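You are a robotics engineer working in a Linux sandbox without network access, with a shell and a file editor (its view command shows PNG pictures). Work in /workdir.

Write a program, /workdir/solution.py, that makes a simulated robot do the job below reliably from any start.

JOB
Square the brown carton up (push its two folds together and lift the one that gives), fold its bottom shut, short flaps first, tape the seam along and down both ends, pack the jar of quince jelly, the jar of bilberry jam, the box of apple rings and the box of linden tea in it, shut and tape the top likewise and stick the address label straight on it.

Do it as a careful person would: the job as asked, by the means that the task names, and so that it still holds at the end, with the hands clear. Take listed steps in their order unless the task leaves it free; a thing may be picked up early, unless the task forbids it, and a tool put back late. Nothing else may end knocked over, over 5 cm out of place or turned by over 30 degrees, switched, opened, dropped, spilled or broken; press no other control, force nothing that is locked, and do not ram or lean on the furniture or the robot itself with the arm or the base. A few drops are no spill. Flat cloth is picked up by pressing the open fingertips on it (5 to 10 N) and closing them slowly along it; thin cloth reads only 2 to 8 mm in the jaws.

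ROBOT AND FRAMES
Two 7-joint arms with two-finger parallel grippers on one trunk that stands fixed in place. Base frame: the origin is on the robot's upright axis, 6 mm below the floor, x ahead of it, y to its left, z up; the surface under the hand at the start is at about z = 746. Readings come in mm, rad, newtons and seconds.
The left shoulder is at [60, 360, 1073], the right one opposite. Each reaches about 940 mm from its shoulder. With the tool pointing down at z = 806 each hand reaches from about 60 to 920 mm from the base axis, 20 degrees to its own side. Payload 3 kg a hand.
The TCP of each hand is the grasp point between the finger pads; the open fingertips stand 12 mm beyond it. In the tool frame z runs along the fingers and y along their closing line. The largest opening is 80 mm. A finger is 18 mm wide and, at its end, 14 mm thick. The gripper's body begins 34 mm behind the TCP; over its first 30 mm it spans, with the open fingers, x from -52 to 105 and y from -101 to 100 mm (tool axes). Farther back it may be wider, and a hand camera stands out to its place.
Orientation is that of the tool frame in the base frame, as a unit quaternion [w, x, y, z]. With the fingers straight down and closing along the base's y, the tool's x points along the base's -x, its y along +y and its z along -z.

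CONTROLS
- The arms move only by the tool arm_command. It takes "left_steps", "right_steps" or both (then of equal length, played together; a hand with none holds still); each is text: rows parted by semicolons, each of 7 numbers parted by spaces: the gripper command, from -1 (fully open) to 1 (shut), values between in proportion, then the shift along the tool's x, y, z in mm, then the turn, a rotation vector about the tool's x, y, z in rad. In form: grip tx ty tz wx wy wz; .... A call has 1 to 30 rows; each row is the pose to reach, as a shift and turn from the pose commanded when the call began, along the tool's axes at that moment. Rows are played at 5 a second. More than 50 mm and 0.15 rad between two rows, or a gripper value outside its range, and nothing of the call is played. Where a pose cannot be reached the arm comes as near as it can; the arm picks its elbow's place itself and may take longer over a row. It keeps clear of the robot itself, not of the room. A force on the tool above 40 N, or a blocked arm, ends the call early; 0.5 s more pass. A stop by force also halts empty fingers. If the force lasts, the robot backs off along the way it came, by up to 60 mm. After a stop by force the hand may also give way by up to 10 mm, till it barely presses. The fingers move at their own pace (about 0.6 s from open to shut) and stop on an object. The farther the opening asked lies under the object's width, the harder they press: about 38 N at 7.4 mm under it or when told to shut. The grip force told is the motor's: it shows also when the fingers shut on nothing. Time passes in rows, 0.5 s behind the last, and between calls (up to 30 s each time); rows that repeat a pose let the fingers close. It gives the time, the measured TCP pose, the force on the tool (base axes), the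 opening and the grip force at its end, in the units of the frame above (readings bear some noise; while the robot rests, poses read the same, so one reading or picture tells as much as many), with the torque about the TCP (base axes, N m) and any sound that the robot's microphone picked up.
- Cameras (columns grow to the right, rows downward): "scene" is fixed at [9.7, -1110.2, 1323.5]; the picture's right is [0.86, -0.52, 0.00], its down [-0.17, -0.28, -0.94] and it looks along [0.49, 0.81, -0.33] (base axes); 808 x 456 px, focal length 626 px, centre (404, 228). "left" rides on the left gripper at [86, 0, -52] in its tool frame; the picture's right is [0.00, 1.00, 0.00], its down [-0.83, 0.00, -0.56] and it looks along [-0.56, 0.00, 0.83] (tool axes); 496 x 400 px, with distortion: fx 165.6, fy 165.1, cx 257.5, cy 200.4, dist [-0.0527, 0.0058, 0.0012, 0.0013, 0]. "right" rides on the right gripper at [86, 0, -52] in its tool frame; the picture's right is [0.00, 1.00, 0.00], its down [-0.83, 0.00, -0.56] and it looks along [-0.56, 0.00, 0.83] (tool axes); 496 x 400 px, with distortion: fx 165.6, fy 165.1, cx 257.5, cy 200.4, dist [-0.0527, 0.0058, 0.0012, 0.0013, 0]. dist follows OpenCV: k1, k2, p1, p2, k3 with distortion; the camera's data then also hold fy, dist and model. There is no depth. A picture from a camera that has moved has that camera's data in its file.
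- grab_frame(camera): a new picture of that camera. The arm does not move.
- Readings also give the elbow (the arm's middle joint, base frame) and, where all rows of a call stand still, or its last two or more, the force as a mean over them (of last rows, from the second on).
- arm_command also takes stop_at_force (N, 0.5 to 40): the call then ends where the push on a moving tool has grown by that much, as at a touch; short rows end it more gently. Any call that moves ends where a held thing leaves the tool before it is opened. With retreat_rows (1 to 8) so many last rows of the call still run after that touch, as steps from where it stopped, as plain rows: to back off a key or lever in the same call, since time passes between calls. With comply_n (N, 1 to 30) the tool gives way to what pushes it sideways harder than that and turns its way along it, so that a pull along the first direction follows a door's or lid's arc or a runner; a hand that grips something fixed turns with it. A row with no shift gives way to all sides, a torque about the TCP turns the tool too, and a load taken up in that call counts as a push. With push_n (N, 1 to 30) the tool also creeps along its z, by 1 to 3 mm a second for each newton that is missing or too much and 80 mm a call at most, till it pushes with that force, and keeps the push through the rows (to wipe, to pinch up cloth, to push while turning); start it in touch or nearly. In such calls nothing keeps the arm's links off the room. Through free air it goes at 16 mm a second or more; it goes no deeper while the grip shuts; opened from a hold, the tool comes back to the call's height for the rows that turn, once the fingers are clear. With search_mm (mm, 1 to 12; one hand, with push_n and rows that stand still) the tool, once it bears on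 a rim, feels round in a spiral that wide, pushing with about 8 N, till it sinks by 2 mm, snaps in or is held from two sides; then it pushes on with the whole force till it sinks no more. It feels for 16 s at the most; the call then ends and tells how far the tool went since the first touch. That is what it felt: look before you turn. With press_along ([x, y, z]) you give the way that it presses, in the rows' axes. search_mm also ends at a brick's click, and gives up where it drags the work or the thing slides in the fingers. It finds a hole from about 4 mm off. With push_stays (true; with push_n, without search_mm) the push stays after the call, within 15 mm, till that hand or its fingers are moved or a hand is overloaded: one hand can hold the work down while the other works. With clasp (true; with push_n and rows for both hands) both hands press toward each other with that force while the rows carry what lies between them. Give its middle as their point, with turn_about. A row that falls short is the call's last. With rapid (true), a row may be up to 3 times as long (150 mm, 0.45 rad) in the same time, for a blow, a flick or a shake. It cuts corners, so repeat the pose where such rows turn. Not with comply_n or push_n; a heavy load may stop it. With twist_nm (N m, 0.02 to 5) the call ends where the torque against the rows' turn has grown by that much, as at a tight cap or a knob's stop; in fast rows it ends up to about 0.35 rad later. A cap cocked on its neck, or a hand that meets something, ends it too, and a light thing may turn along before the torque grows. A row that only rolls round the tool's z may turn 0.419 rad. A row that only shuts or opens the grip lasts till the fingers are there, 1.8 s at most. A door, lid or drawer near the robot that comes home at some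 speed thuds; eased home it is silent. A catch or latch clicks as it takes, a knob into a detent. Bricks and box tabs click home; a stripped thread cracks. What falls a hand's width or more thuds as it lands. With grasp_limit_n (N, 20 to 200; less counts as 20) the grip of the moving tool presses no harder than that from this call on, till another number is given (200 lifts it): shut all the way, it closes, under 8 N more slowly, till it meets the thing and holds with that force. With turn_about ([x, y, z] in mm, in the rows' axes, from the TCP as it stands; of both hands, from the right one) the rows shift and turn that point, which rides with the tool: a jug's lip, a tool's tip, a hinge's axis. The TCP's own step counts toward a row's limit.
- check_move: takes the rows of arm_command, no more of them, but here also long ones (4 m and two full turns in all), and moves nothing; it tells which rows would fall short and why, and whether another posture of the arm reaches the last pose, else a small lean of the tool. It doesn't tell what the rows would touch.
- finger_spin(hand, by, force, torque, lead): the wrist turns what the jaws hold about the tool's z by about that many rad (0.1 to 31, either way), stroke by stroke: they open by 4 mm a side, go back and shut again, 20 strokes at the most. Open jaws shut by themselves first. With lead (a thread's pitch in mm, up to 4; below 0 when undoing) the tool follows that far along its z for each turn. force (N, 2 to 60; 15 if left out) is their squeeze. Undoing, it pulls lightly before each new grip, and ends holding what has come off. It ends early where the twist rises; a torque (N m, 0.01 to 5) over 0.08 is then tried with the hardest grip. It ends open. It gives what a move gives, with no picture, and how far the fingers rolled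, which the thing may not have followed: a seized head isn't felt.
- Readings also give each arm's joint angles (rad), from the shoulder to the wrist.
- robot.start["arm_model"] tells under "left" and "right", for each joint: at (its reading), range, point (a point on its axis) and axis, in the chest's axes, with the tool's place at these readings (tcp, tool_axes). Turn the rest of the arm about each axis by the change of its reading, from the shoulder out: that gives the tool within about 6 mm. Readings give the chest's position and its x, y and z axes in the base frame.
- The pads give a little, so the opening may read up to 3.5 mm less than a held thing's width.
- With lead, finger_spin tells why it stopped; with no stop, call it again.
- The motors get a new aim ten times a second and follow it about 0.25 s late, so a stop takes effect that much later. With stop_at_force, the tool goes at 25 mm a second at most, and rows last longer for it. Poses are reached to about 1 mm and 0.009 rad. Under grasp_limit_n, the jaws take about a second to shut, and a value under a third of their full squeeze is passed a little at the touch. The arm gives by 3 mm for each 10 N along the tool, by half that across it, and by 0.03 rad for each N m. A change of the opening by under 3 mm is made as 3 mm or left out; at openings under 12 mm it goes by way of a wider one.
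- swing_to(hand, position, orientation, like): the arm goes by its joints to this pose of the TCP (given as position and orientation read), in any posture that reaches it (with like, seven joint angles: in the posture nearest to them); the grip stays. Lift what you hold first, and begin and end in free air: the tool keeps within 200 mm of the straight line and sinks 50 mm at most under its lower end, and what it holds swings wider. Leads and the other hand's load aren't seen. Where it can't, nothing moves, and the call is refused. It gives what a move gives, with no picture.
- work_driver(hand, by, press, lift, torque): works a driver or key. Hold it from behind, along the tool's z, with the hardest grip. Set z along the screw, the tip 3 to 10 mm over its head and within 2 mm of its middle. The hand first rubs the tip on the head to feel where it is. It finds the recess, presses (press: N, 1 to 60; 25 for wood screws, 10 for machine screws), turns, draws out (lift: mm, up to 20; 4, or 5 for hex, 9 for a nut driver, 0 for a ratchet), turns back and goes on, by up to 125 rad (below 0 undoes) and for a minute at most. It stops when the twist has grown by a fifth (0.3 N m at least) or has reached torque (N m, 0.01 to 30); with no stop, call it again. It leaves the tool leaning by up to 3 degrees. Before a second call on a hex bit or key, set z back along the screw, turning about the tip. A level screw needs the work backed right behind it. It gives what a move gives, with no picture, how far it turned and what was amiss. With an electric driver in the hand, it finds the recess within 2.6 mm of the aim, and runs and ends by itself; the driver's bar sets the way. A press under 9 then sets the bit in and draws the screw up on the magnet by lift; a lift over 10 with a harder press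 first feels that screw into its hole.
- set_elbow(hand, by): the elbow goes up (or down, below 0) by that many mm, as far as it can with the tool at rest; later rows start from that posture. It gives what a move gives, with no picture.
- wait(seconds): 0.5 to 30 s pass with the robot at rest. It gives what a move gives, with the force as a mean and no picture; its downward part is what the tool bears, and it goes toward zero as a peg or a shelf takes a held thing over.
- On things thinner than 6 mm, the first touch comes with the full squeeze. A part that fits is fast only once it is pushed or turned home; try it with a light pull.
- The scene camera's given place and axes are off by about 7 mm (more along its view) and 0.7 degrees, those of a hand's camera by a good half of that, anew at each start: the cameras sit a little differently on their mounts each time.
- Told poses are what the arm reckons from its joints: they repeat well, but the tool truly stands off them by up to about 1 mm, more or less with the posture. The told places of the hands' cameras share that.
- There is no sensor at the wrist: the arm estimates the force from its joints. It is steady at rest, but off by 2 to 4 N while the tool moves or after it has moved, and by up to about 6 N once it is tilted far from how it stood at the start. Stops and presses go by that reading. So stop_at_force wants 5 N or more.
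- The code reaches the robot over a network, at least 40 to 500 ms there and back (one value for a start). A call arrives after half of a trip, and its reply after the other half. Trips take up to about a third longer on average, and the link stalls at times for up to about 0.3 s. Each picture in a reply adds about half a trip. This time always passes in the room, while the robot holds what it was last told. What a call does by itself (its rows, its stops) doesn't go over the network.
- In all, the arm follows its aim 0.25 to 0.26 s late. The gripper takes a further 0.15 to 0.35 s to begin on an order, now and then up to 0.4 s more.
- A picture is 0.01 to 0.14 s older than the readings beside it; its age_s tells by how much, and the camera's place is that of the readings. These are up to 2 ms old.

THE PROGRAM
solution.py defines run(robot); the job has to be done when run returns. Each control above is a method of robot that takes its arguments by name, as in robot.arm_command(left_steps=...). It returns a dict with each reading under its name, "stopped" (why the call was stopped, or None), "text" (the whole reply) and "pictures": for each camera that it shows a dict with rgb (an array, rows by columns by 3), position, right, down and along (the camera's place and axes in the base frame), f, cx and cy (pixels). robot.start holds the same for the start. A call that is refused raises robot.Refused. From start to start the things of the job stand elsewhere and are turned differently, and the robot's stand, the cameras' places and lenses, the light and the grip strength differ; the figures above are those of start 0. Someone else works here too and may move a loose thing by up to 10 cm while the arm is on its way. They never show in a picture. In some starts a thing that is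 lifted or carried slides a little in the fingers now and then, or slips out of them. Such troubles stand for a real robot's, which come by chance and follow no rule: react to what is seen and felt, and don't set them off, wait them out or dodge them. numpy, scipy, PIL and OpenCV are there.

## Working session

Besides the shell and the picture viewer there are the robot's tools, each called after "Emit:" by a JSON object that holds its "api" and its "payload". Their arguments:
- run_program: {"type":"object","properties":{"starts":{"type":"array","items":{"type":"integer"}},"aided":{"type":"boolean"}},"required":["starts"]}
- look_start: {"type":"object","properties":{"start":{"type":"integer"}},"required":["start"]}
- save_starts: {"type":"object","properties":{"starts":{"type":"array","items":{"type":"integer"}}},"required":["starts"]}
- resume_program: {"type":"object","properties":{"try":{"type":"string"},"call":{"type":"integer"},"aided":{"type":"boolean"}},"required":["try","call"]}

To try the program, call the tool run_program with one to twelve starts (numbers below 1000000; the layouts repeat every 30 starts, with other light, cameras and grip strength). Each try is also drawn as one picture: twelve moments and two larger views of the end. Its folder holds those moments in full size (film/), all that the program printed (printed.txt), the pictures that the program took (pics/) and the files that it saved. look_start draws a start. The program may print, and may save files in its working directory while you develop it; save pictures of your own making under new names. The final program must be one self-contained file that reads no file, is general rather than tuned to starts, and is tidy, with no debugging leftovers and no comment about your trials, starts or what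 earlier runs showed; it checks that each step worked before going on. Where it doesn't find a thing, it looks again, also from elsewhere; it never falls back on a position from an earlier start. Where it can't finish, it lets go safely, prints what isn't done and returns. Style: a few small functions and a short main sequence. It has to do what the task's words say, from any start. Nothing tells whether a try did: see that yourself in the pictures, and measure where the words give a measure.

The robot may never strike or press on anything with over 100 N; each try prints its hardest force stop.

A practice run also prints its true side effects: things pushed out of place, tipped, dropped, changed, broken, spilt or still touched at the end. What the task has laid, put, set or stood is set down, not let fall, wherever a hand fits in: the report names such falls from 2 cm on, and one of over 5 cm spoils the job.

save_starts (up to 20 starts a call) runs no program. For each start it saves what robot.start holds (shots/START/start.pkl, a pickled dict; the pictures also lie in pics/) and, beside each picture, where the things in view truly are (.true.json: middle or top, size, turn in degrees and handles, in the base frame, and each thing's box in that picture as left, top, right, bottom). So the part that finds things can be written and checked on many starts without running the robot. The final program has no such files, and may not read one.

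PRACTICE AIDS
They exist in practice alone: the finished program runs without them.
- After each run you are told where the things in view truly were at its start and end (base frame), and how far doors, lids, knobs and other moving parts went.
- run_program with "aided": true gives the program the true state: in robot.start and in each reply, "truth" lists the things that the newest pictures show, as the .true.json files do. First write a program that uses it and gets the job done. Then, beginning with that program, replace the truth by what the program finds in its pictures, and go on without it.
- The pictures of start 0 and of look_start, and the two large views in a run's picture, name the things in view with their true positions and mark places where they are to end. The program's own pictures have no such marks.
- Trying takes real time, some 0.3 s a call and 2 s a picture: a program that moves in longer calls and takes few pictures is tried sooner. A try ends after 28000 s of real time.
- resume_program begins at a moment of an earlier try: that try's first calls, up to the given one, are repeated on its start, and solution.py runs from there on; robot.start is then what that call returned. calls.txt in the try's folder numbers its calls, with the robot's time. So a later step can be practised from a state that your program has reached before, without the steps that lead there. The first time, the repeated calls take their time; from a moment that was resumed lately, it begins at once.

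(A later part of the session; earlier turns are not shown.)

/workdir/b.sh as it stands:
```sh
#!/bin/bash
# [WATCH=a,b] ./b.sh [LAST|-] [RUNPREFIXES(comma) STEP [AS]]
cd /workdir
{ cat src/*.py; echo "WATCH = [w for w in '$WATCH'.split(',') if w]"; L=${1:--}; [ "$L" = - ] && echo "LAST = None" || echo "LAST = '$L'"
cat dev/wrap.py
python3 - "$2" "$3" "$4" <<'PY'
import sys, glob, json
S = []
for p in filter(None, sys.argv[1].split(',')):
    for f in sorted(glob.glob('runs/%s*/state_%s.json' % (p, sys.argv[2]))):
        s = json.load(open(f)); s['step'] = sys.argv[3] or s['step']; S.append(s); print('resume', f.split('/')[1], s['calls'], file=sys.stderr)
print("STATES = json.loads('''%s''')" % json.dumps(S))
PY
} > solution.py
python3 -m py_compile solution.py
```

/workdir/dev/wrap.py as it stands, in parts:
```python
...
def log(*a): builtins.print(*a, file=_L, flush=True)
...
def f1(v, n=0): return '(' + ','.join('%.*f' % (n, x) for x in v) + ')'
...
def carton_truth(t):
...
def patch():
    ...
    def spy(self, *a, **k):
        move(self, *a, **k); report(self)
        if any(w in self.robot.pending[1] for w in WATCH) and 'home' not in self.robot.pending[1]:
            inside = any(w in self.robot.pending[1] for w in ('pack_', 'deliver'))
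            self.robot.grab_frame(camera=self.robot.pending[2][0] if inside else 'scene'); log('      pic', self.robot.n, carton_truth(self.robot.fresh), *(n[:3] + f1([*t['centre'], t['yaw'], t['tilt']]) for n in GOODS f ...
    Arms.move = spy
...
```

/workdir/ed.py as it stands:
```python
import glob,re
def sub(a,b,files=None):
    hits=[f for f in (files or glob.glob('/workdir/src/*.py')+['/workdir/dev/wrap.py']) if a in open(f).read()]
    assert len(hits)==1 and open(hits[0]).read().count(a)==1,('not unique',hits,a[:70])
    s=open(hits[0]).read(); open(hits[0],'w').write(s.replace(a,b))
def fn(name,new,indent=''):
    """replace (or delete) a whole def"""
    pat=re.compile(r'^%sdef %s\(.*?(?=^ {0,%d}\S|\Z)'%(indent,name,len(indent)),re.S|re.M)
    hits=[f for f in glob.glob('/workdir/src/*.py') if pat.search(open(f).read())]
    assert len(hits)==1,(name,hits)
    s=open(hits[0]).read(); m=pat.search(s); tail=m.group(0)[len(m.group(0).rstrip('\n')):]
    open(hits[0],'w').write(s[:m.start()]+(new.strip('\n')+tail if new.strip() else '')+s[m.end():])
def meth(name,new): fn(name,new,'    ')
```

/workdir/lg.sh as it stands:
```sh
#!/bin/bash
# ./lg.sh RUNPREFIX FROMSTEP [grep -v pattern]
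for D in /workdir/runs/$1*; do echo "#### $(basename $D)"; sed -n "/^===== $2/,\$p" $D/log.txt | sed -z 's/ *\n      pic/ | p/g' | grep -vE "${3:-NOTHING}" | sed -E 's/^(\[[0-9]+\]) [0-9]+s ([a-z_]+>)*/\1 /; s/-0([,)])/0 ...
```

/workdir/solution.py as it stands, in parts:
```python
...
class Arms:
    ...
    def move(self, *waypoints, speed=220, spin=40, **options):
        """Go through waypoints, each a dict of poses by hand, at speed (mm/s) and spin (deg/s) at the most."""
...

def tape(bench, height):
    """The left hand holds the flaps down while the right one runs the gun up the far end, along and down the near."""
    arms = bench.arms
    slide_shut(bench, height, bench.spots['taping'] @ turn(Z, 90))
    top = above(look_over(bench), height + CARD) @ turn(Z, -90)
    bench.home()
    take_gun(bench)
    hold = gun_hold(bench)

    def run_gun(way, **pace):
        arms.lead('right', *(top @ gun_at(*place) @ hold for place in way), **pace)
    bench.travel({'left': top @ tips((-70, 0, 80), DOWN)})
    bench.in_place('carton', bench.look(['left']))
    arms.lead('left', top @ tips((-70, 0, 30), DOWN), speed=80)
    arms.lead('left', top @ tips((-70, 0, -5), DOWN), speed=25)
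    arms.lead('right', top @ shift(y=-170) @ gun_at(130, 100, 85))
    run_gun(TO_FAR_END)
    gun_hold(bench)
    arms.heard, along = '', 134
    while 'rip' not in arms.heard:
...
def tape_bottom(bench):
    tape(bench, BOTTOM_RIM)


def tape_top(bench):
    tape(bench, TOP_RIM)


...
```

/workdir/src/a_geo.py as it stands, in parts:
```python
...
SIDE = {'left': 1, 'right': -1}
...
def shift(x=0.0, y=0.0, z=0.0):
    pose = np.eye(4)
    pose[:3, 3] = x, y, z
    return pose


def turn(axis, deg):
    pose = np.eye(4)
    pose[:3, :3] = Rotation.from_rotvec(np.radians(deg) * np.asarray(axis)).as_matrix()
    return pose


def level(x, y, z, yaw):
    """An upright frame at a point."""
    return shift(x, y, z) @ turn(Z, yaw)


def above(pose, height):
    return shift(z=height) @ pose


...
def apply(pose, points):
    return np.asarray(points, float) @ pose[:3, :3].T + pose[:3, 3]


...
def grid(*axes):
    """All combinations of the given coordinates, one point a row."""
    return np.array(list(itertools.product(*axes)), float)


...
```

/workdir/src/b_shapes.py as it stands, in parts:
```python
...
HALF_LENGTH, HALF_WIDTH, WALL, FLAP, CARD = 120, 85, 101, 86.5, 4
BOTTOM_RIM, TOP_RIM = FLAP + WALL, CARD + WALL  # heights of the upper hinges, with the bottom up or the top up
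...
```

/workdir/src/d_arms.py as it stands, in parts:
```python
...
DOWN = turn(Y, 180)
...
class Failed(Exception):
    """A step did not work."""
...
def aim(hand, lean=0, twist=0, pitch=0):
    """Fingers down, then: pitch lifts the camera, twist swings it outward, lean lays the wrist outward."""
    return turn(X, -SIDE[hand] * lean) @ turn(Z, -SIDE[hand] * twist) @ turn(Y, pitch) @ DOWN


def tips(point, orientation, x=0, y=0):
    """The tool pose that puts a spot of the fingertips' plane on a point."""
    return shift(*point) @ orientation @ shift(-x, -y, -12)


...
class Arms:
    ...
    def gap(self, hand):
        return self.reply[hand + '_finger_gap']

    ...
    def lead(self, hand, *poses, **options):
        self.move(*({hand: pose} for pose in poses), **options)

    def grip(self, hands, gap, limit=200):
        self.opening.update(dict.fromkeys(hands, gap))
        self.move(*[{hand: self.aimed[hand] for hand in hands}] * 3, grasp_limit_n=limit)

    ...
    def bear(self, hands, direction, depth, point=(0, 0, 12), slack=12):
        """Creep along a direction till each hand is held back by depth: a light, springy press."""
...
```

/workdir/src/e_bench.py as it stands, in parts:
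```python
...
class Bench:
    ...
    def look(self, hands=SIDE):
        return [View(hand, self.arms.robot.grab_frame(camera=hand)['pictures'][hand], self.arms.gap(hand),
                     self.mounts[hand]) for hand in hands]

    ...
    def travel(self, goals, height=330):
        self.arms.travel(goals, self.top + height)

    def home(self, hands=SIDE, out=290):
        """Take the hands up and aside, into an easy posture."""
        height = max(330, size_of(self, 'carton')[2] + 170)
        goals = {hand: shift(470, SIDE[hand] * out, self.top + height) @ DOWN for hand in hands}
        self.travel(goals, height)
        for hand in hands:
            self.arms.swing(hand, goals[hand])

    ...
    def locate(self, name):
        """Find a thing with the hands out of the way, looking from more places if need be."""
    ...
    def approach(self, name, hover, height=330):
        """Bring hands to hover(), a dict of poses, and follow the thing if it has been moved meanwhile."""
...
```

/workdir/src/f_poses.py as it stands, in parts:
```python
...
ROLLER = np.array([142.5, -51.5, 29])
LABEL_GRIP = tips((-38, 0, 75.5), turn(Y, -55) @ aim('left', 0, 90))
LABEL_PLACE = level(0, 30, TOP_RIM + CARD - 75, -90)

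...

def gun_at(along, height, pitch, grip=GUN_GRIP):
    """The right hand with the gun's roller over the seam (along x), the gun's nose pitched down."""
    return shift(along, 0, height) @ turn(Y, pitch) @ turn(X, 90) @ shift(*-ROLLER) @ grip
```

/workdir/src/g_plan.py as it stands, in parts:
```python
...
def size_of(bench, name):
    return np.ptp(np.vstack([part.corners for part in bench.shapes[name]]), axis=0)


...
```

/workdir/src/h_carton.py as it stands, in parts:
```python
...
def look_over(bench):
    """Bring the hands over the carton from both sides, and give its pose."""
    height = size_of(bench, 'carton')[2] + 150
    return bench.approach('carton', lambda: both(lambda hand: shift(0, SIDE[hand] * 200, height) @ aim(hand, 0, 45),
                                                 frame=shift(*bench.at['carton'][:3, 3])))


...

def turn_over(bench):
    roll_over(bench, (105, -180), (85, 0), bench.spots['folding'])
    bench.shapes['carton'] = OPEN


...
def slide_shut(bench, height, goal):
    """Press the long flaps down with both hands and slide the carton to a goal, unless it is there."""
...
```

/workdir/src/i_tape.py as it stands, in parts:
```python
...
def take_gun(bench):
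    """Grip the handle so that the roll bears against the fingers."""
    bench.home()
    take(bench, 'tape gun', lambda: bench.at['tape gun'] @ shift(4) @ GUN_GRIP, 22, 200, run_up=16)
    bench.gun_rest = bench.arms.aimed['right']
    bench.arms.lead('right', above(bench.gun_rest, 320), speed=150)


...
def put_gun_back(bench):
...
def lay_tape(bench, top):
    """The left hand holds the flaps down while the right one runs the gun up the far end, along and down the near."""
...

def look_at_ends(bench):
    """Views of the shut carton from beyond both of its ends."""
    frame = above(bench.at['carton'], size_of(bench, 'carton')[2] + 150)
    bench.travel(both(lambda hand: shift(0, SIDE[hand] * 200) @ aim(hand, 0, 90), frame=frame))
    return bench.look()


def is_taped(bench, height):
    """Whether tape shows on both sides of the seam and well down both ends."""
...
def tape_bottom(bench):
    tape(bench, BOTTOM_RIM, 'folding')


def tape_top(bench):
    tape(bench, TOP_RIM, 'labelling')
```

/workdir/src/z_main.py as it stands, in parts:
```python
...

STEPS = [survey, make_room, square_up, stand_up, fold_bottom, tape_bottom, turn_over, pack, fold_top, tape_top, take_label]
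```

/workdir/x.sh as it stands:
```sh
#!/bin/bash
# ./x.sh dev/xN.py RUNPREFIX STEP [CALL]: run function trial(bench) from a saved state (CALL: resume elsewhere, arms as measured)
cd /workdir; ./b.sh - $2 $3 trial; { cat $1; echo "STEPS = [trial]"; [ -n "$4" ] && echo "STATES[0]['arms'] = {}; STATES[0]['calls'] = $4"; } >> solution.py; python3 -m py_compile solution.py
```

```bash
cd /workdir && cat > dev/x5.py <<'E'
def trial(bench):
    arms = bench.arms
    bench.hand_for['feeder'] = 'left'
    def rel(tag):
        for c in ('scene', 'left', 'right'): arms.robot.grab_frame(camera=c)
        log('REL', tag, arms.robot.n, {k: v for k, v in (arms.robot.fresh.get('address label') or {}).items() if k in ('centre', 'yaw', 'tilt', 'size')}, f1(arms.reply['left_force']), arms.gap('left'), arms.heard); arms.heard = ''
    G = tips((-48, 19, 75.5), aim('left', 59))
    feeder = bench.approach('feeder', lambda: {'left': bench.at['feeder'] @ shift(-20, 0, 200) @ DOWN})
    bench.travel({'right': shift(*apply(feeder, (-60, -230, 200))) @ aim('right', 30, 90)})
    arms.opening['left'] = 40
    arms.lead('left', feeder @ shift(-10, 60, 110) @ G, feeder @ shift(0, 45) @ G)
    arms.lead('left', feeder @ G, speed=30); rel('in')
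    arms.grip(['left'], 0); rel('shut')
    for d in ((0, 0, 10), (0, 0, 25), (0, 0, 45), (-10, 0, 80), (-30, 0, 150)):
        arms.lead('left', feeder @ shift(*d) @ G, speed=30); rel(d)
E
./x.sh dev/x5.py 051_start12 end
```

```text
resume 051_start12 459
```

Emit:
{"api": "resume_program", "payload": {"try": "051_start12", "call": 459, "aided": true}}

```text
start 12: the program ran to its end; ended at 915 s after 35 calls; force stops 0; side effects: parcel label is still touched; picture: runs/057_start12/film.png
truly, at the start (base frame, mm): brown carton middle [484.0, 17.0, 733.0], turned -80.0 degrees; jar of quince jelly middle [456.0, 239.0, 762.0], turned -153.0 degrees; brown carton inside top [440.0, 9.0, 820.0], turned -80.0 degrees; jar of bilberry jam middle [343.0, -158.0, 762.0], turned 171.0 degrees; box of apple rings middle [577.0, -316.0, 751.0], turned 58.0 degrees; box of linden tea middle [507.0, 331.0, 749.0], turned -79.0 degrees; address label middle [676.0, 232.0, 806.0], turned -80.0 degrees; brown carton back top flap middle [605.0, -135.0, 743.0], turned to 0.0 degrees (shut 90.0, open 0.0); leaflet middle [839.0, -259.0, 864.0], turned -81.0 degrees; brown carton back wall middle [513.0, -151.0, 743.0], turned to 178.0 degrees (shut 90.0, open 0.0); brown carton right wall middle [519.0, -186.0, 736.0], turned to 2.0 degrees (shut 90.0, open 0.0); brown carton right bottom flap middle [430.0, -201.0, 736.0], turned to -0.0 degrees (shut 90.0, open 0.0); brown carton back bottom flap middle [420.0, -167.0, 743.0], turned to 0.0 degrees (shut 90.0, open 0.0); brown carton front top flap middle [576.0, 33.0, 733.0], turned to 0.0 degrees (shut 90.0, open 0.0); label feeder middle [702.0, 237.0, 769.0], turned -80.0 degrees; brown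 carton left top flap middle [566.0, 67.0, 740.0], turned to 0.0 degrees (shut 90.0, open 0.0)
truly, at the end (base frame, mm): brown carton middle [497.0, 158.0, 784.0], turned 0.0 degrees; address label middle [643.0, 237.0, 938.0], turned -80.0 degrees; brown carton right top flap middle [579.0, 70.0, 831.0], turned to 89.7 degrees (shut 90.0, open 0.0); brown carton right wall middle [622.0, 72.0, 784.0], turned to 87.7 degrees (shut 90.0, open 0.0); brown carton back top flap middle [504.0, 28.0, 835.0], turned to 88.8 degrees (shut 90.0, open 0.0); brown carton front top flap middle [497.0, 115.0, 835.0], turned to 88.7 degrees (shut 90.0, open 0.0); brown carton back wall middle [504.0, -15.0, 784.0], turned to 92.3 degrees (shut 90.0, open 0.0); label feeder middle [701.0, 237.0, 769.0], turned -80.0 degrees; brown carton back bottom flap middle [504.0, 28.0, 733.0], turned to 90.0 degrees (shut 90.0, open 0.0); brown carton left top flap middle [422.0, 73.0, 831.0], turned to 89.7 degrees (shut 90.0, open 0.0); brown carton left wall middle [378.0, 72.0, 784.0], turned to 87.7 degrees (shut 90.0, open 0.0); leaflet middle [839.0, -259.0, 864.0], turned -81.0 degrees
truly, parts that move: brown carton back top flap turns from 90 (shut) to 0 (open) degrees: 0 at the start, -0.5 to 90.3 on the way, 88.8 at the end; brown carton back wall turns from 90 (shut) to 0 (open) degrees: 178 at the start, 85.1 to 178 on the way, 92.3 at the end; brown carton right wall turns from 90 (shut) to 0 (open) degrees: 2 at the start, 2 to 94.9 on the way, 87.7 at the end; brown carton right bottom flap turns from 90 (shut) to 0 (open) degrees: -0 at the start, -0.2 to 93.6 on the way, 89.7 at the end; brown carton back bottom flap turns from 90 (shut) to 0 (open) degrees: 0 at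 the start, -1.5 to 90.3 on the way, 90 at the end; brown carton front top flap turns from 90 (shut) to 0 (open) degrees: 0 at the start, 0 to 90.3 on the way, 88.7 at the end; brown carton left top flap turns from 90 (shut) to 0 (open) degrees: 0 at the start, 0 to 91.7 on the way, 89.7 at the end; brown carton left wall turns from 90 (shut) to 0 (open) degrees: 2 at the start, 2 to 94.9 on the way, 87.7 at the end
```

```bash
cd /workdir && grep -hE '^(REL|FAIL|CRASH|=====)|## [^h]|in_place' runs/057*/log.txt | tr -s ' ' | cut -c1-250; rm -f tmp/m.png; ./show.py 57 4 280 right:-8,-7,-5,-3 left:-8,-7,-5,-2
```

```text
===== trial call 459 t 889.2
 [461] in_place feeder True (.76) (676.9,232.9,9.9) true (676,232,806,10,0)
REL in 467 {'centre': [676.0, 232.0, 806.0], 'size': [76.0, 114.0, 0.0], 'yaw': -80.0, 'tilt': 0} (-1,2,0) 40.0 
REL shut 471 {'centre': [676.0, 232.0, 813.0], 'size': [76.0, 114.0, 0.0], 'yaw': -80.0, 'tilt': 0} (-2,-2,6) 0.4 
REL (0, 0, 10) 475 {'centre': [676.0, 234.0, 817.0], 'size': [76.0, 114.0, 0.0], 'yaw': -80.0, 'tilt': 10} (0,-2,-2) 0.4 
REL (0, 0, 25) 479 {'centre': [676.0, 236.0, 824.0], 'size': [76.0, 114.0, 0.0], 'yaw': -80.0, 'tilt': 25} (-1,-1,-3) 0.4 
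REL (0, 0, 45) 483 {'centre': [674.0, 241.0, 835.0], 'size': [76.0, 114.0, 0.0], 'yaw': -80.0, 'tilt': 39} (-1,1,-2) 0.4 
REL (-10, 0, 80) 487 {'centre': [663.0, 241.0, 867.0], 'size': [76.0, 114.0, 0.0], 'yaw': -80.0, 'tilt': 40} (-1,-0,-1) 0.4 
REL (-30, 0, 150) 491 {'centre': [643.0, 237.0, 938.0], 'size': [76.0, 114.0, 0.0], 'yaw': -80.0, 'tilt': 40} (-1,-1,-3) 0.4 
===== end call 491 t 914.3
```

View /workdir/tmp/m.png

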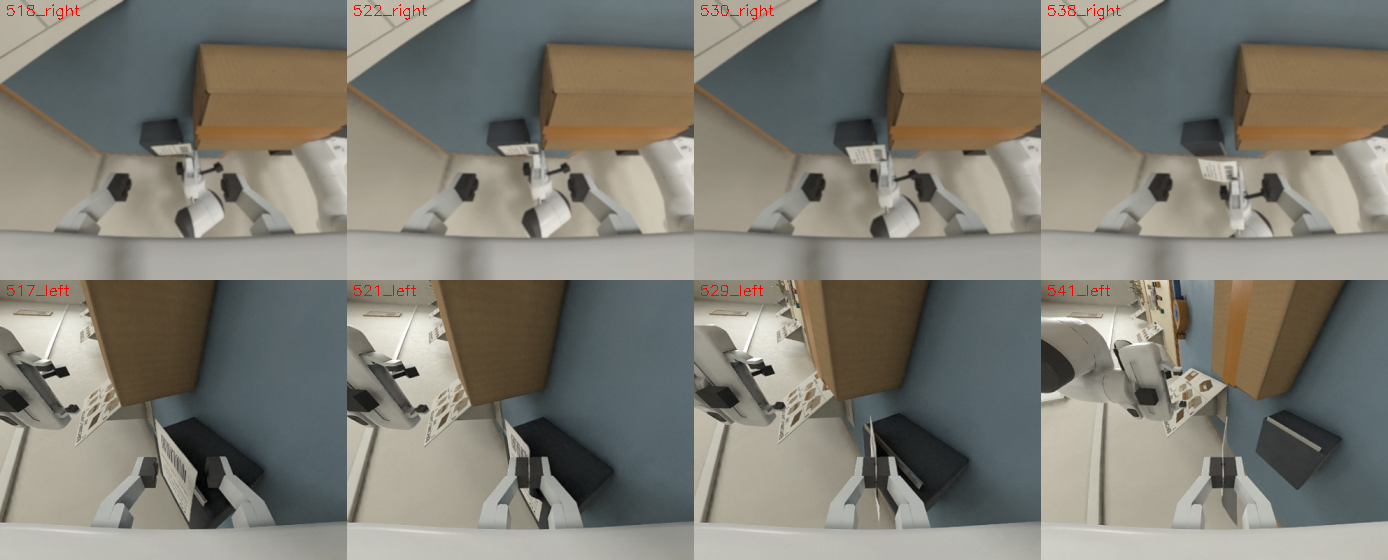

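```bash
cd /workdir && cat > src/k_label.py <<'E'
# ------------------------------------------------------------------ labelling


def take_label(bench):
    """Pinch the end that hangs over the feeder, from the side, and peel the label off."""
    arms = bench.arms
    feeder = bench.approach('feeder', lambda: {'left': bench.at['feeder'] @ shift(-20, 0, 200) @ DOWN})
    label = above(feeder, 75.5)
    arms.opening['left'] = 40
    arms.lead('left', label @ shift(-10, 60, 110) @ label_pinch(59), label @ shift(0, 45, 6) @ label_pinch(59))
    arms.lead('left', label @ shift(0, 10, 6) @ label_pinch(59), label @ label_pinch(59), speed=30)
    arms.grip(['left'], 0)
    arms.lead('left', above(label, 45) @ label_pinch(59), label @ shift(-10, 0, 90) @ label_pinch(59), speed=30)


def stick_label(bench):
    """Lay the label's free edge on the carton, smooth it down there, let go, and smooth the rest."""
    arms = bench.arms
    bench.locate('carton')
    take_label(bench)

    def place():
        return bench.at['carton'] @ LABEL_PLACE

    def smooth(x, y, height):
        return place() @ tips((x, y, height), aim('right', 10, 90), -9)
    arms.opening['right'] = 0
    bench.approach('carton', lambda: {'right': smooth(0, -60, 150)})
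    pinch = place() @ shift(0, -5, 24) @ label_pinch(68)
    bench.travel({'left': shift(y=50, z=40) @ pinch}, 230)
    arms.lead('left', above(pinch, 25), pinch, speed=30)
    arms.lead('right', smooth(43, -50, 40), smooth(43, -26, 15), speed=80)
    arms.lead('right', smooth(43, -26, -2), speed=20)
    press = (arms.bear(['right'], -Z, 2.5)['right'] - smooth(43, -26, 0))[2, 3]
    arms.lead('right', smooth(-43, -26, press), speed=30)
    arms.grip(['left'], 8)
    arms.lead('left', shift(y=45, z=6) @ pinch, speed=20)
    arms.lead('left', shift(y=150, z=100) @ pinch)
    for x in (43, 21, 0, -21, -43):
        arms.lead('right', above(arms.aimed['right'], 12), smooth(x, -32, 12), speed=80)
        arms.lead('right', smooth(x, -32, press), smooth(x, 34, press), speed=30)
    arms.opening = dict.fromkeys(SIDE, 80)


E
python3 - <<'E'
from ed import *
sub('''LABEL_GRIP = tips((-38, 0, 75.5), turn(Y, -55) @ aim('left', 0, 90))
LABEL_PLACE = level(0, 30, TOP_RIM + CARD - 75, -90)''','''LABEL_PLACE = level(40, 0, TOP_RIM + CARD, -90)''')
sub('''def gun_at(''','''def label_pinch(lean):
    """The left hand from the side round a corner of the label, in the label's frame."""
    return shift(-48, 28) @ aim('left', lean)


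def gun_at(''')
fn('look_at_ends','''
def look_at_ends(bench):
    """Views of the shut carton from beyond its ends: the left hand's of the near one, the right hand's of the far."""
    frame = above(bench.at['carton'], size_of(bench, 'carton')[2] + 90)
    bench.travel({hand: frame @ shift(0, side * 170) @ aim(hand, 0, 90) for hand, side in SIDE.items()})
    return bench.look()
''')
fn('tape','''
def tape(bench, height):
    """Tape the flaps at a height shut."""
    slide_shut(bench, height, bench.spots['taping'] @ turn(Z, 90))
    top = above(look_over(bench), height + CARD) @ turn(Z, -90)
    take_gun(bench)
    lay_tape(bench, top)
    put_gun_back(bench)
    bench.locate('carton')
    if not is_taped(bench, height):
        raise Failed('the tape does not cover the seam and both ends')
''')
sub("tape(bench, BOTTOM_RIM, 'folding')","tape(bench, BOTTOM_RIM)")
sub("tape(bench, TOP_RIM, 'labelling')","tape(bench, TOP_RIM)")
sub("def turn_over(bench):\n","def turn_over(bench):\n    slide_shut(bench, BOTTOM_RIM, bench.spots['folding'])\n")
sub("take_label]","stick_label]")
E
cat > dev/x5.py <<'E'
def trial(bench):
    bench.hand_for['feeder'] = 'left'
    is_taped(bench, TOP_RIM)
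    stick_label(bench)
    look_at_ends(bench)
    log('REL', bench.arms.robot.fresh.get('address label'))
    bench.home()
E
WATCH=stick_label ./x.sh dev/x5.py 051_start12 end
```

```text
resume 051_start12 459
```

Emit:
{"api": "resume_program", "payload": {"try": "051_start12", "call": 459, "aided": true}}

```text
start 12: the program ran to its end; ended at 991 s after 65 calls; force stops 0; side effects: parcel label is still touched; picture: runs/058_start12/film.png
truly, at the start (base frame, mm): brown carton middle [484.0, 17.0, 733.0], turned -80.0 degrees; jar of quince jelly middle [456.0, 239.0, 762.0], turned -153.0 degrees; brown carton inside top [440.0, 9.0, 820.0], turned -80.0 degrees; jar of bilberry jam middle [343.0, -158.0, 762.0], turned 171.0 degrees; box of apple rings middle [577.0, -316.0, 751.0], turned 58.0 degrees; box of linden tea middle [507.0, 331.0, 749.0], turned -79.0 degrees; address label middle [676.0, 232.0, 806.0], turned -80.0 degrees; brown carton back top flap middle [605.0, -135.0, 743.0], turned to 0.0 degrees (shut 90.0, open 0.0); leaflet middle [839.0, -259.0, 864.0], turned -81.0 degrees; brown carton back wall middle [513.0, -151.0, 743.0], turned to 178.0 degrees (shut 90.0, open 0.0); brown carton right wall middle [519.0, -186.0, 736.0], turned to 2.0 degrees (shut 90.0, open 0.0); brown carton right bottom flap middle [430.0, -201.0, 736.0], turned to -0.0 degrees (shut 90.0, open 0.0); brown carton back bottom flap middle [420.0, -167.0, 743.0], turned to 0.0 degrees (shut 90.0, open 0.0); brown carton front top flap middle [576.0, 33.0, 733.0], turned to 0.0 degrees (shut 90.0, open 0.0); label feeder middle [702.0, 237.0, 769.0], turned -80.0 degrees; brown carton left top flap middle [566.0, 67.0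, 740.0], turned to 0.0 degrees (shut 90.0, open 0.0)
truly, at the end (base frame, mm): brown carton middle [344.0, 302.0, 784.0], turned 59.0 degrees; address label middle [460.0, 329.0, 1009.0], turned -180.0 degrees; brown carton back top flap middle [459.0, 240.0, 835.0], turned to 88.8 degrees (shut 90.0, open 0.0); brown carton right top flap middle [462.0, 326.0, 831.0], turned to 89.7 degrees (shut 90.0, open 0.0); brown carton front top flap middle [381.0, 279.0, 835.0], turned to 88.7 degrees (shut 90.0, open 0.0); brown carton left top flap middle [378.0, 193.0, 831.0], turned to 89.7 degrees (shut 90.0, open 0.0); brown carton right wall middle [483.0, 364.0, 784.0], turned to 87.7 degrees (shut 90.0, open 0.0); brown carton back wall middle [496.0, 218.0, 784.0], turned to 92.3 degrees (shut 90.0, open 0.0); brown carton left wall middle [358.0, 155.0, 784.0], turned to 87.7 degrees (shut 90.0, open 0.0); brown carton back bottom flap middle [459.0, 240.0, 733.0], turned to 90.0 degrees (shut 90.0, open 0.0); brown carton front bottom flap middle [381.0, 279.0, 733.0], turned to 90.0 degrees (shut 90.0, open 0.0); blue tape gun middle [472.0, -519.0, 760.0], turned 5.0 degrees; label feeder middle [701.0, 237.0, 769.0], turned -80.0 degrees; leaflet middle [839.0, -259.0, 864.0], turned -81.0 degrees
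truly, parts that move: brown carton back top flap turns from 90 (shut) to 0 (open) degrees: 0 at the start, 0 to 88.8 on the way, 88.8 at the end; brown carton back wall turns from 90 (shut) to 0 (open) degrees: 178 at the start, 92.3 to 178 on the way, 92.3 at the end; brown carton right wall turns from 90 (shut) to 0 (open) degrees: 2 at the start, 2 to 87.7 on the way, 87.7 at the end; brown carton right bottom flap turns from 90 (shut) to 0 (open) degrees: -0 at the start, -0 to -0 on the way, -0 at the end; brown carton back bottom flap turns from 90 (shut) to 0 (open) degrees: 0 at the start, 0 to 90 on the way, 90 at the end; brown carton front top flap turns from 90 (shut) to 0 (open) degrees: 0 at the start, 0 to 88.8 on the way, 88.7 at the end; brown carton left top flap turns from 90 (shut) to 0 (open) degrees: 0 at the start, 0 to 89.7 on the way, 89.7 at the end; brown carton left wall turns from 90 (shut) to 0 (open) degrees: 87.7 at the start, 87.7 to 87.7 on the way, 87.7 at the end
```

```bash
cd /workdir && W=330 ./lg.sh 058 trial 'travel[^#]*$' | sed 's/S T w=88//'; ls runs/058*/pics | grep png | tr '\n' ' '
```

```text
#### 058_start12
===== trial call 459 t 889.2
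CHECK tape 0.9999995546942401
CHECK tape 0.9999997693597817
CHECK tape 0.9999995262841592
CHECK tape 0.9999997496064792
 [467] see carton True (.49) (503.0,74.8,90.3) true S bb=90 T w=88 c(500.5,71.5,784.0) yaw-90
 [469] see feeder True (.76) (677.5,232.8,9.9) true (676,232,806,10,0)
[470] take_label:1211 L(618,297,812) g40 | p 471 S bb=90 T w=88 c(500.5,71.5,784.0) yaw-90
[472] take_label:1212 L(625,253,807) g40 | p 473 S bb=90 T w=88 c(500.5,71.5,784.0) yaw-90
[474] grip:1213 L(626,251,814) e(1,-1,8) F(-5,-2,21) g0 | p 475 S bb=90 T w=88 c(500.5,71.5,784.0) yaw-90
[476] take_label:1214 L(616,251,896) g0 | p 477 S bb=90 T w=88 c(500.5,71.5,784.0) yaw-90
 [479] see carton True (.45) (496.8,72.3,89.7) true S bb=90 T w=88 c(500.5,71.5,784.0) yaw-90
[482] stick_label:1232 L(449,136,864) g0 | p 483 S bb=90 T w=88 c(500.5,71.5,784.0) yaw-90
[484] stick_label:1233 R(540,75,865) g0 | p 485 S bb=90 T w=88 c(500.5,71.5,784.0) yaw-90
[486] stick_label:1234 R(540,76,851) e(0,0,3) F(-3,-1,6) g0 | p 487 S bb=90 T w=88 c(500.5,71.5,784.0) yaw-90
[488] stick_label:1236 R(462,69,856) e(8,-7,8) F(12,-17,15) g0 | p 489 S bb=90 T w=88 c(477.5,73.0,784.0) yaw88
[490] grip:1237 L(449,137,865) g6 | p 491 S bb=90 T w=88 c(477.5,80.0,784.0) yaw86
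[492] stick_label:1238 L(449,180,870) g8 | p 493 S bb=90 T w=88 c(477.5,80.0,784.0) yaw86
[494] stick_label:1239 L(449,286,963) g8 | p 495 S bb=90 T w=88 c(477.5,80.0,784.0) yaw86
[496] stick_label:1241 R(540,69,862) g0 | p 497 S bb=90 T w=88 c(477.5,80.0,784.0) yaw86
[498] stick_label:1242 R(542,134,851) e(2,-1,3) F(-1,-4,6) g0 | p 499 S B T w=88 c(477.0,125.0,784.0) yaw-77
[500] stick_label:1241 R(518,69,862) g0 | p 501 S B T w=88 c(477.0,125.0,784.0) yaw-77
[502] stick_label:1242 R(519,134,850) e(1,-1,2) F(1,-4,6) g0 | p 503 S B T w=88 c(459.5,170.5,784.0) yaw-56
[504] stick_label:1241 R(497,69,863) g0 | p 505 S B T w=88 c(459.5,170.5,784.0) yaw-56
[506] stick_label:1242 R(498,135,850) g0 | p 507 S B T w=88 c(439.0,204.0,784.0) yaw-42
[508] stick_label:1241 R(476,70,862) g0 | p 509 S B T w=88 c(439.0,204.0,784.0) yaw-42
[510] stick_label:1242 R(477,135,849) g0 | p 511 S B T w=88 c(424.5,223.5,784.0) yaw-33
[512] stick_label:1241 R(454,70,862) g0 | p 513 S B T w=88 c(424.5,223.5,784.0) yaw-33
[514] stick_label:1242 R(455,135,849) g0 | p 515 S B T w=88 c(420.0,260.0,784.0) yaw-31
REL {'name': 'address label', 'centre': [317.0, 110.0, 877.0], 'size': [76.0, 114.0, 0.0], 'yaw': 91.0, 'tilt': 89, 'foot_top_z': [810.0, 943.0]}
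===== end call 521 t 990.3
END S B T w=88 c(420.0,260.0,784.0) yaw-31
511_right.png 513_left.png 514_right.png 518_left.png 519_right.png 521_left.png 523_scene.png 525_scene.png 527_scene.png 529_scene.png 531_right.png 533_scene.png 535_scene.png 537_scene.png 539_scene.png 541_scene.png 543_scene.png 545_scene.png 547_scene.png 549_scene.png 551_scene.png 553_scene.png 555_scene.png 557_scene.png 559_scene.png 561_scene.png 563_scene.png 565_scene.png 567_scene.png 569_left.png 570_right.png 574_scene.png 575_left.png 576_right.png 
```

```bash
cd /workdir && rm -f tmp/m.png; ./show.py 58 1 456 533_scene; cp tmp/m.png tmp/a.png
```

```text
(no output)
```

View /workdir/tmp/a.png

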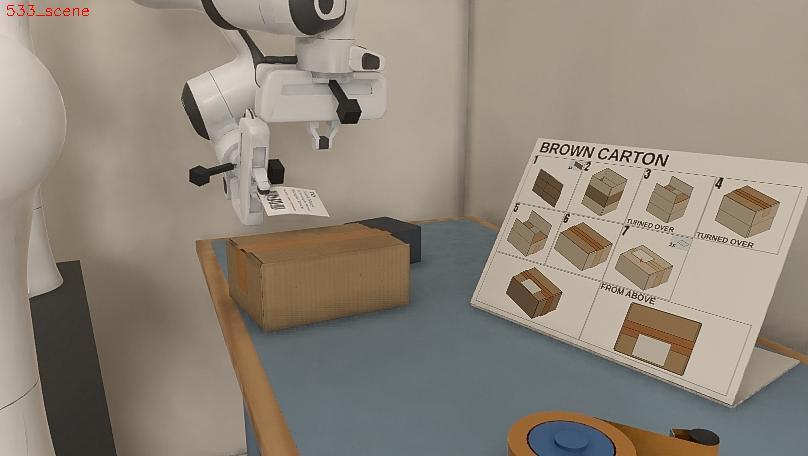

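```bash
cd /workdir && rm -f tmp/m.png; CROP=190,150,430,290 ./show.py 58 3 270 535_scene 537_scene 539_scene 541_scene 543_scene 545_scene
```

```text
(no output)
```

View /workdir/tmp/m.png

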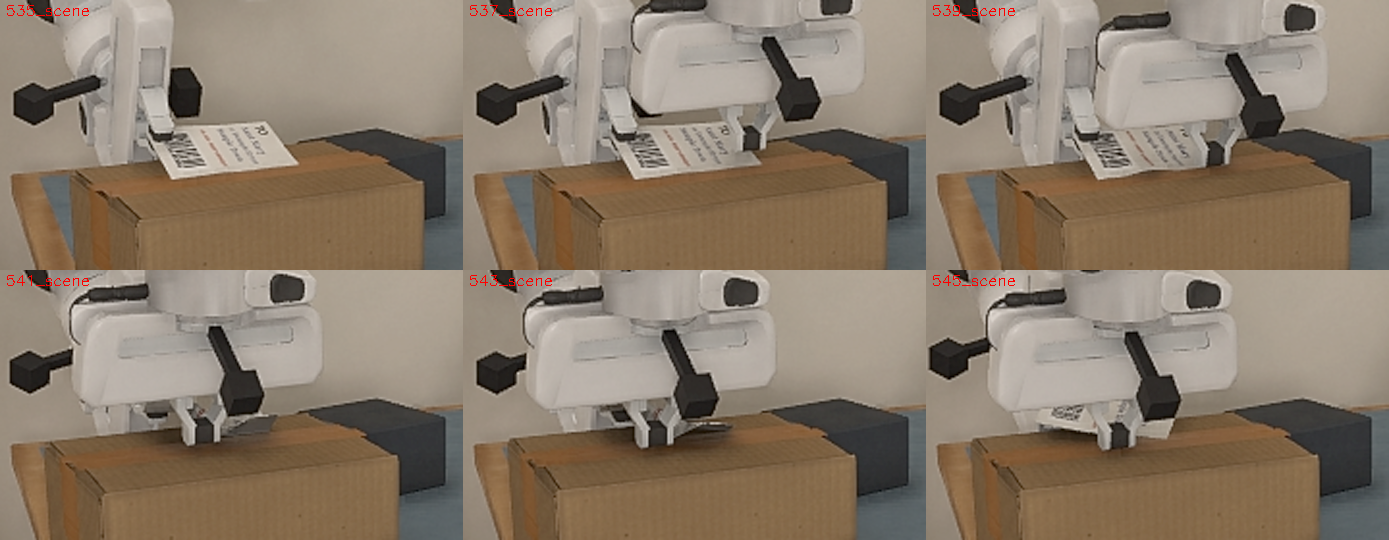

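```bash
cd /workdir && python3 - <<'E'
from ed import *
fn('stick_label','''
def stick_label(bench):
    """Lay the label's free edge on the carton, dab it down there, let go, and dab down the rest."""
    arms = bench.arms
    bench.locate('carton')
    place = look_over(bench) @ LABEL_PLACE
    take_label(bench)

    def dab(x, y):
        touch = place @ tips((x, y, 0), aim('right', 20, 90), 9)
        arms.lead('right', above(arms.aimed['right'], 16), above(touch, 16), speed=80)
        arms.lead('right', above(touch, -3), speed=25)
        arms.bear(['right'], -Z, 3)
    arms.opening['right'] = 0
    pinch = place @ shift(0, -5, 18) @ label_pinch(68)
    bench.travel({'left': shift(y=50, z=40) @ pinch, 'right': place @ tips((40, -90, 40), aim('right', 20, 90))}, 230)
    arms.lead('left', above(pinch, 25), pinch, speed=30)
    for x, y in ((40, -20), (0, -22), (-38, -24)):
        dab(x, y)
    arms.grip(['left'], 8)
    arms.lead('left', shift(y=45, z=6) @ pinch, speed=20)
    arms.lead('left', shift(y=150, z=100) @ pinch)
    for y, x in grid((-24, 0, 26), (42, 14, -14, -42)):
        dab(x, y)
    arms.opening = dict.fromkeys(SIDE, 80)
''')
sub("return shift(-48, 28) @ aim('left', lean)","return tips((-48, 22, 0), aim('left', lean))")
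sub("log('      pic', self.robot.n, carton_truth(self.robot.fresh),","log('      pic', self.robot.n, carton_truth(self.robot.fresh), *(['label' + f1([*t['centre'], t['yaw'], t['tilt'], *t['foot_top_z']]) for t in [self.robot.fresh.get('address label')] if t and 'label' in self.robot.pending[1]]),")
E
WATCH=stick_label ./x.sh dev/x5.py 051_start12 end
```

```text
resume 051_start12 459
```

Emit:
{"api": "resume_program", "payload": {"try": "051_start12", "call": 459, "aided": true}}

```text
start 12: the program ran to its end; ended at 1018 s after 130 calls; force stops 0; side effects: none; picture: runs/059_start12/film.png
truly, at the start (base frame, mm): brown carton middle [484.0, 17.0, 733.0], turned -80.0 degrees; jar of quince jelly middle [456.0, 239.0, 762.0], turned -153.0 degrees; brown carton inside top [440.0, 9.0, 820.0], turned -80.0 degrees; jar of bilberry jam middle [343.0, -158.0, 762.0], turned 171.0 degrees; box of apple rings middle [577.0, -316.0, 751.0], turned 58.0 degrees; box of linden tea middle [507.0, 331.0, 749.0], turned -79.0 degrees; address label middle [676.0, 232.0, 806.0], turned -80.0 degrees; brown carton back top flap middle [605.0, -135.0, 743.0], turned to 0.0 degrees (shut 90.0, open 0.0); leaflet middle [839.0, -259.0, 864.0], turned -81.0 degrees; brown carton back wall middle [513.0, -151.0, 743.0], turned to 178.0 degrees (shut 90.0, open 0.0); brown carton right wall middle [519.0, -186.0, 736.0], turned to 2.0 degrees (shut 90.0, open 0.0); brown carton right bottom flap middle [430.0, -201.0, 736.0], turned to -0.0 degrees (shut 90.0, open 0.0); brown carton back bottom flap middle [420.0, -167.0, 743.0], turned to 0.0 degrees (shut 90.0, open 0.0); brown carton front top flap middle [576.0, 33.0, 733.0], turned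 to 0.0 degrees (shut 90.0, open 0.0); label feeder middle [702.0, 237.0, 769.0], turned -80.0 degrees; brown carton left top flap middle [566.0, 67.0, 740.0], turned to 0.0 degrees (shut 90.0, open 0.0)
truly, at the end (base frame, mm): brown carton middle [497.0, 159.0, 784.0], turned 0.0 degrees; address label middle [495.0, 109.0, 837.0], turned -89.0 degrees; brown carton front top flap middle [497.0, 115.0, 835.0], turned to 88.7 degrees (shut 90.0, open 0.0); brown carton left top flap middle [422.0, 73.0, 831.0], turned to 89.7 degrees (shut 90.0, open 0.0); brown carton back top flap middle [504.0, 28.0, 835.0], turned to 88.7 degrees (shut 90.0, open 0.0); brown carton left wall middle [379.0, 72.0, 784.0], turned to 87.7 degrees (shut 90.0, open 0.0); blue tape gun middle [472.0, -519.0, 760.0], turned 5.0 degrees; label feeder middle [702.0, 236.0, 769.0], turned -80.0 degrees; brown carton right wall middle [622.0, 72.0, 784.0], turned to 87.7 degrees (shut 90.0, open 0.0); brown carton back wall middle [504.0, -15.0, 784.0], turned to 92.3 degrees (shut 90.0, open 0.0); brown carton back bottom flap middle [504.0, 28.0, 733.0], turned to 90.0 degrees (shut 90.0, open 0.0); leaflet middle [839.0, -259.0, 864.0], turned -81.0 degrees
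truly, parts that move: brown carton back top flap turns from 90 (shut) to 0 (open) degrees: 0 at the start, 0 to 88.8 on the way, 88.7 at the end; brown carton back wall turns from 90 (shut) to 0 (open) degrees: 178 at the start, 92.3 to 178 on the way, 92.3 at the end; brown carton right wall turns from 90 (shut) to 0 (open) degrees: 2 at the start, 2 to 87.7 on the way, 87.7 at the end; brown carton right bottom flap turns from 90 (shut) to 0 (open) degrees: -0 at the start, -0 to -0 on the way, -0 at the end; brown carton back bottom flap turns from 90 (shut) to 0 (open) degrees: 0 at the start, 0 to 90 on the way, 90 at the end; brown carton front top flap turns from 90 (shut) to 0 (open) degrees: 0 at the start, 0 to 88.7 on the way, 88.7 at the end; brown carton left top flap turns from 90 (shut) to 0 (open) degrees: 0 at the start, 0 to 89.7 on the way, 89.7 at the end; brown carton left wall turns from 90 (shut) to 0 (open) degrees: 87.7 at the start, 87.7 to 87.7 on the way, 87.7 at the end
```

```bash
cd /workdir && W=330 ./lg.sh 059 trial 'travel[^#]*$|CHECK' | sed -E 's/S .*T w=88//'
```

```text
#### 059_start12
===== trial call 459 t 889.2
 [467] see carton True (.48) (503.3,75.1,90.1) true  c(500.5,71.5,784.0) yaw-90
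 [470] see carton True (.44) (497.0,68.7,90.3) true lt=90 bb=90 T w=88 c(500.5,71.5,784.0) yaw-90
 [472] see feeder True (.76) (677.2,232.8,9.9) true (676,232,806,10,0)
[473] take_label:1211 L(616,300,819) g40 | p 474  c(500.5,71.5,784.0) yaw-90 label(676,232,806,-80,0,806,807)
[475] take_label:1212 L(625,257,813) g40 | p 476  c(500.5,71.5,784.0) yaw-90 label(676,232,806,-80,0,806,807)
[477] grip:1213 L(625,256,817) e(0,0,5) F(-4,0,11) g0 | p 478  c(500.5,71.5,784.0) yaw-90 label(676,232,813,-80,0,806,820)
[479] take_label:1214 L(615,255,902) g0 | p 480  c(500.5,71.5,784.0) yaw-90 label(663,240,875,-80,40,844,906)
[483] stick_label:1232 L(449,137,862) g0 | p 484  c(500.5,71.5,784.0) yaw-90 label(495,105,851,-89,18,838,864)
[485] dab:1226 R(537,93,870) g0 | p 486  c(500.5,71.5,784.0) yaw-90 label(495,105,851,-89,18,838,864)
[487] dab:1227 R(537,94,853) g0 | p 488  c(500.5,71.5,784.0) yaw-90 label(495,105,851,-89,21,837,864)
[489] bear:1228 R(537,94,853) e(0,1,3) F(-2,-2,7) g0 | p 490  c(500.5,71.5,784.0) yaw-90 label(495,105,851,-89,21,837,864)
[491] dab:1226 R(497,91,871) g0 | p 492  c(500.5,71.5,784.0) yaw-90 label(495,105,851,-89,18,838,864)
[493] dab:1227 R(497,92,853) e(0,1,2) F(-1,0,5) g0 | p 494  c(500.5,71.5,784.0) yaw-90 label(495,104,854,-89,40,837,870)
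[495] bear:1228 R(497,92,853) e(0,1,3) F(-2,0,8) g0 | p 496  c(500.5,71.5,784.0) yaw-90 label(495,104,854,-89,40,837,870)
[497] dab:1226 R(459,90,870) g0 | p 498  c(500.5,71.5,784.0) yaw-90 label(495,105,851,-89,18,838,864)
[499] dab:1227 R(459,90,853) e(0,1,2) F(-2,1,4) g0 | p 500  c(500.5,71.5,784.0) yaw-90 label(495,102,855,-89,39,837,872)
[501] bear:1228 R(459,90,853) e(0,1,3) F(-2,-1,7) g0 | p 502  c(500.5,72.0,784.0) yaw-90 label(495,102,855,-89,39,837,872)
[503] grip:1235 L(449,137,862) g9 | p 504  c(500.5,71.5,784.0) yaw-90 label(495,105,851,-89,25,837,864)
[505] stick_label:1236 L(449,182,868) g9 | p 506  c(500.5,71.5,784.0) yaw-90 label(495,108,839,-89,3,837,841)
[507] stick_label:1237 L(449,287,963) g9 | p 508  c(500.5,71.5,784.0) yaw-90 label(495,108,838,-89,1,837,840)
[509] dab:1226 R(539,89,870) g0 | p 510  c(500.5,71.5,784.0) yaw-90 label(495,108,837,-89,1,836,839)
[511] dab:1227 R(539,90,853) g0 | p 512  c(500.5,71.5,784.0) yaw-90 label(495,108,837,-89,1,836,839)
[513] bear:1228 R(539,90,853) e(0,1,3) F(-2,-2,7) g0 | p 514  c(500.5,71.5,784.0) yaw-90 label(495,108,837,-89,1,836,839)
[515] dab:1226 R(511,89,870) g0 | p 516  c(500.5,71.5,784.0) yaw-90 label(495,108,837,-89,1,836,839)
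[517] dab:1227 R(512,89,853) g0 | p 518  c(500.5,71.5,784.0) yaw-90 label(495,108,837,-89,1,836,839)
[519] bear:1228 R(512,89,853) e(1,0,3) F(0,-2,8) g0 | p 520  c(500.5,71.5,784.0) yaw-90 label(495,108,837,-89,1,836,839)
[521] dab:1226 R(483,89,870) g0 | p 522  c(500.5,71.5,784.0) yaw-90 label(495,108,837,-89,1,836,839)
[523] dab:1227 R(483,89,853) g0 | p 524  c(500.5,71.5,784.0) yaw-90 label(495,108,837,-89,1,836,839)
[525] bear:1228 R(483,89,853) e(0,0,3) F(-2,-1,7) g0 | p 526  c(500.5,71.5,784.0) yaw-90 label(495,108,837,-89,1,836,839)
[527] dab:1226 R(455,89,871) g0 | p 528  c(500.5,71.5,784.0) yaw-90 label(495,108,837,-89,1,836,839)
[529] dab:1227 R(455,89,853) e(0,0,2) F(-2,-1,4) g0 | p 530  c(500.5,71.5,784.0) yaw-90 label(495,108,837,-89,1,836,838)
[531] bear:1228 R(455,89,853) e(0,0,3) F(-3,-2,8) g0 | p 532  c(500.5,71.5,784.0) yaw-90 label(495,108,837,-89,1,836,838)
[533] dab:1226 R(539,114,870) g0 | p 534  c(500.5,71.5,784.0) yaw-90 label(495,108,837,-89,1,836,838)
[535] dab:1227 R(539,113,852) g0 | p 536  c(500.5,71.5,784.0) yaw-90 label(495,108,837,-89,1,836,838)
[537] bear:1228 R(539,113,852) e(0,0,3) F(-2,0,8) g0 | p 538  c(500.5,71.5,784.0) yaw-90 label(495,108,837,-89,1,836,838)
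[539] dab:1226 R(511,113,870) g0 | p 540  c(500.5,71.5,784.0) yaw-90 label(495,108,837,-89,1,836,838)
[541] dab:1227 R(511,113,852) g0 | p 542  c(500.5,71.5,784.0) yaw-90 label(495,108,837,-89,1,836,838)
[543] bear:1228 R(511,114,852) e(0,0,3) F(-1,-2,6) g0 | p 544  c(500.5,71.5,784.0) yaw-90 label(495,108,837,-89,1,836,838)
[545] dab:1226 R(483,113,871) g0 | p 546  c(500.5,71.5,784.0) yaw-90 label(495,108,837,-89,1,836,838)
[547] dab:1227 R(483,112,852) g0 | p 548  c(500.5,71.5,784.0) yaw-90 label(495,108,837,-89,1,836,838)
[549] bear:1228 R(483,112,852) e(0,0,3) F(-2,-1,8) g0 | p 550  c(500.5,71.5,784.0) yaw-90 label(495,108,837,-89,1,836,838)
[551] dab:1226 R(455,113,870) g0 | p 552  c(500.5,71.5,784.0) yaw-90 label(495,108,837,-89,1,836,838)
[553] dab:1227 R(455,114,852) g0 | p 554  c(500.5,71.5,784.0) yaw-90 label(495,108,837,-89,1,836,838)
[555] bear:1228 R(455,114,852) e(0,1,3) F(0,1,7) g0 | p 556  c(500.5,71.5,784.0) yaw-90 label(495,108,837,-89,1,836,838)
[557] dab:1226 R(539,139,870) g0 | p 558  c(500.5,71.5,784.0) yaw-90 label(495,108,837,-89,1,836,838)
[559] dab:1227 R(539,140,852) g0 | p 560  c(500.5,71.5,784.0) yaw-90 label(495,108,837,-89,1,836,838)
[561] bear:1228 R(539,140,852) e(0,0,3) F(-1,-2,8) g0 | p 562  c(500.5,71.5,784.0) yaw-90 label(495,108,837,-89,1,836,838)
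[563] dab:1226 R(511,139,870) g0 | p 564  c(500.5,71.5,784.0) yaw-90 label(495,108,837,-89,1,836,838)
[565] dab:1227 R(511,139,852) g0 | p 566  c(500.5,71.5,784.0) yaw-90 label(495,108,837,-89,1,836,838)
[567] bear:1228 R(511,139,852) e(0,0,3) F(-2,-1,7) g0 | p 568  c(500.5,71.5,784.0) yaw-90 label(495,108,837,-89,1,836,838)
[569] dab:1226 R(483,139,870) g0 | p 570  c(500.5,71.5,784.0) yaw-90 label(495,108,837,-89,1,836,838)
[571] dab:1227 R(483,139,852) g0 | p 572  c(500.5,72.0,784.0) yaw-90 label(495,108,837,-89,1,836,838)
[573] bear:1228 R(483,139,852) e(0,0,3) F(-1,0,7) g0 | p 574  c(500.5,72.0,784.0) yaw-90 label(495,109,837,-89,1,836,838)
[575] dab:1226 R(455,139,870) g0 | p 576  c(500.5,72.0,784.0) yaw-90 label(495,108,837,-89,1,836,839)
[577] dab:1227 R(455,139,852) g0 | p 578  c(500.5,72.0,784.0) yaw-90 label(495,109,837,-89,1,836,838)
[579] bear:1228 R(455,139,852) e(0,0,3) F(-2,-1,8) g0 | p 580  c(500.5,72.0,784.0) yaw-90 label(495,109,837,-89,1,836,838)
REL {'name': 'address label', 'centre': [495.0, 109.0, 837.0], 'size': [76.0, 114.0, 0.0], 'yaw': -89.0, 'tilt': 1, 'foot_top_z': [836.0, 839.0]}
===== end call 586 t 1017.3
END  c(500.5,72.0,784.0) yaw-90
```

```bash
cd /workdir && cat > dev/x6.py <<'E'
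def trial(bench):
    arms = bench.arms
    place = level(495, 109, bench.top + 109, 0)
    arms.opening = dict.fromkeys(SIDE, 0)
    R = place @ tips((0, -95, 0), aim('right', 25, 90), 9); L = place @ tips((35, 15, 0), aim('left', 25, 90), 9)
    bench.travel({'left': above(L, 30), 'right': above(R, 30)})
    arms.move({'left': above(L, -2), 'right': above(R, -4)}, speed=25)
    arms.bear(['right'], -Z, 8); arms.bear(['left'], -Z, 2)
    for i in range(3): arms.lead('left', shift(y=6, x=-5) @ arms.aimed['left'], speed=20)
    arms.lead('left', above(arms.aimed['left'], 60))
E
WATCH=trial ./x.sh dev/x6.py 059 end; sed -i "s/ and 'label' in self.robot.pending\[1\]//" solution.py
```

```text
resume 059_start12 586
```

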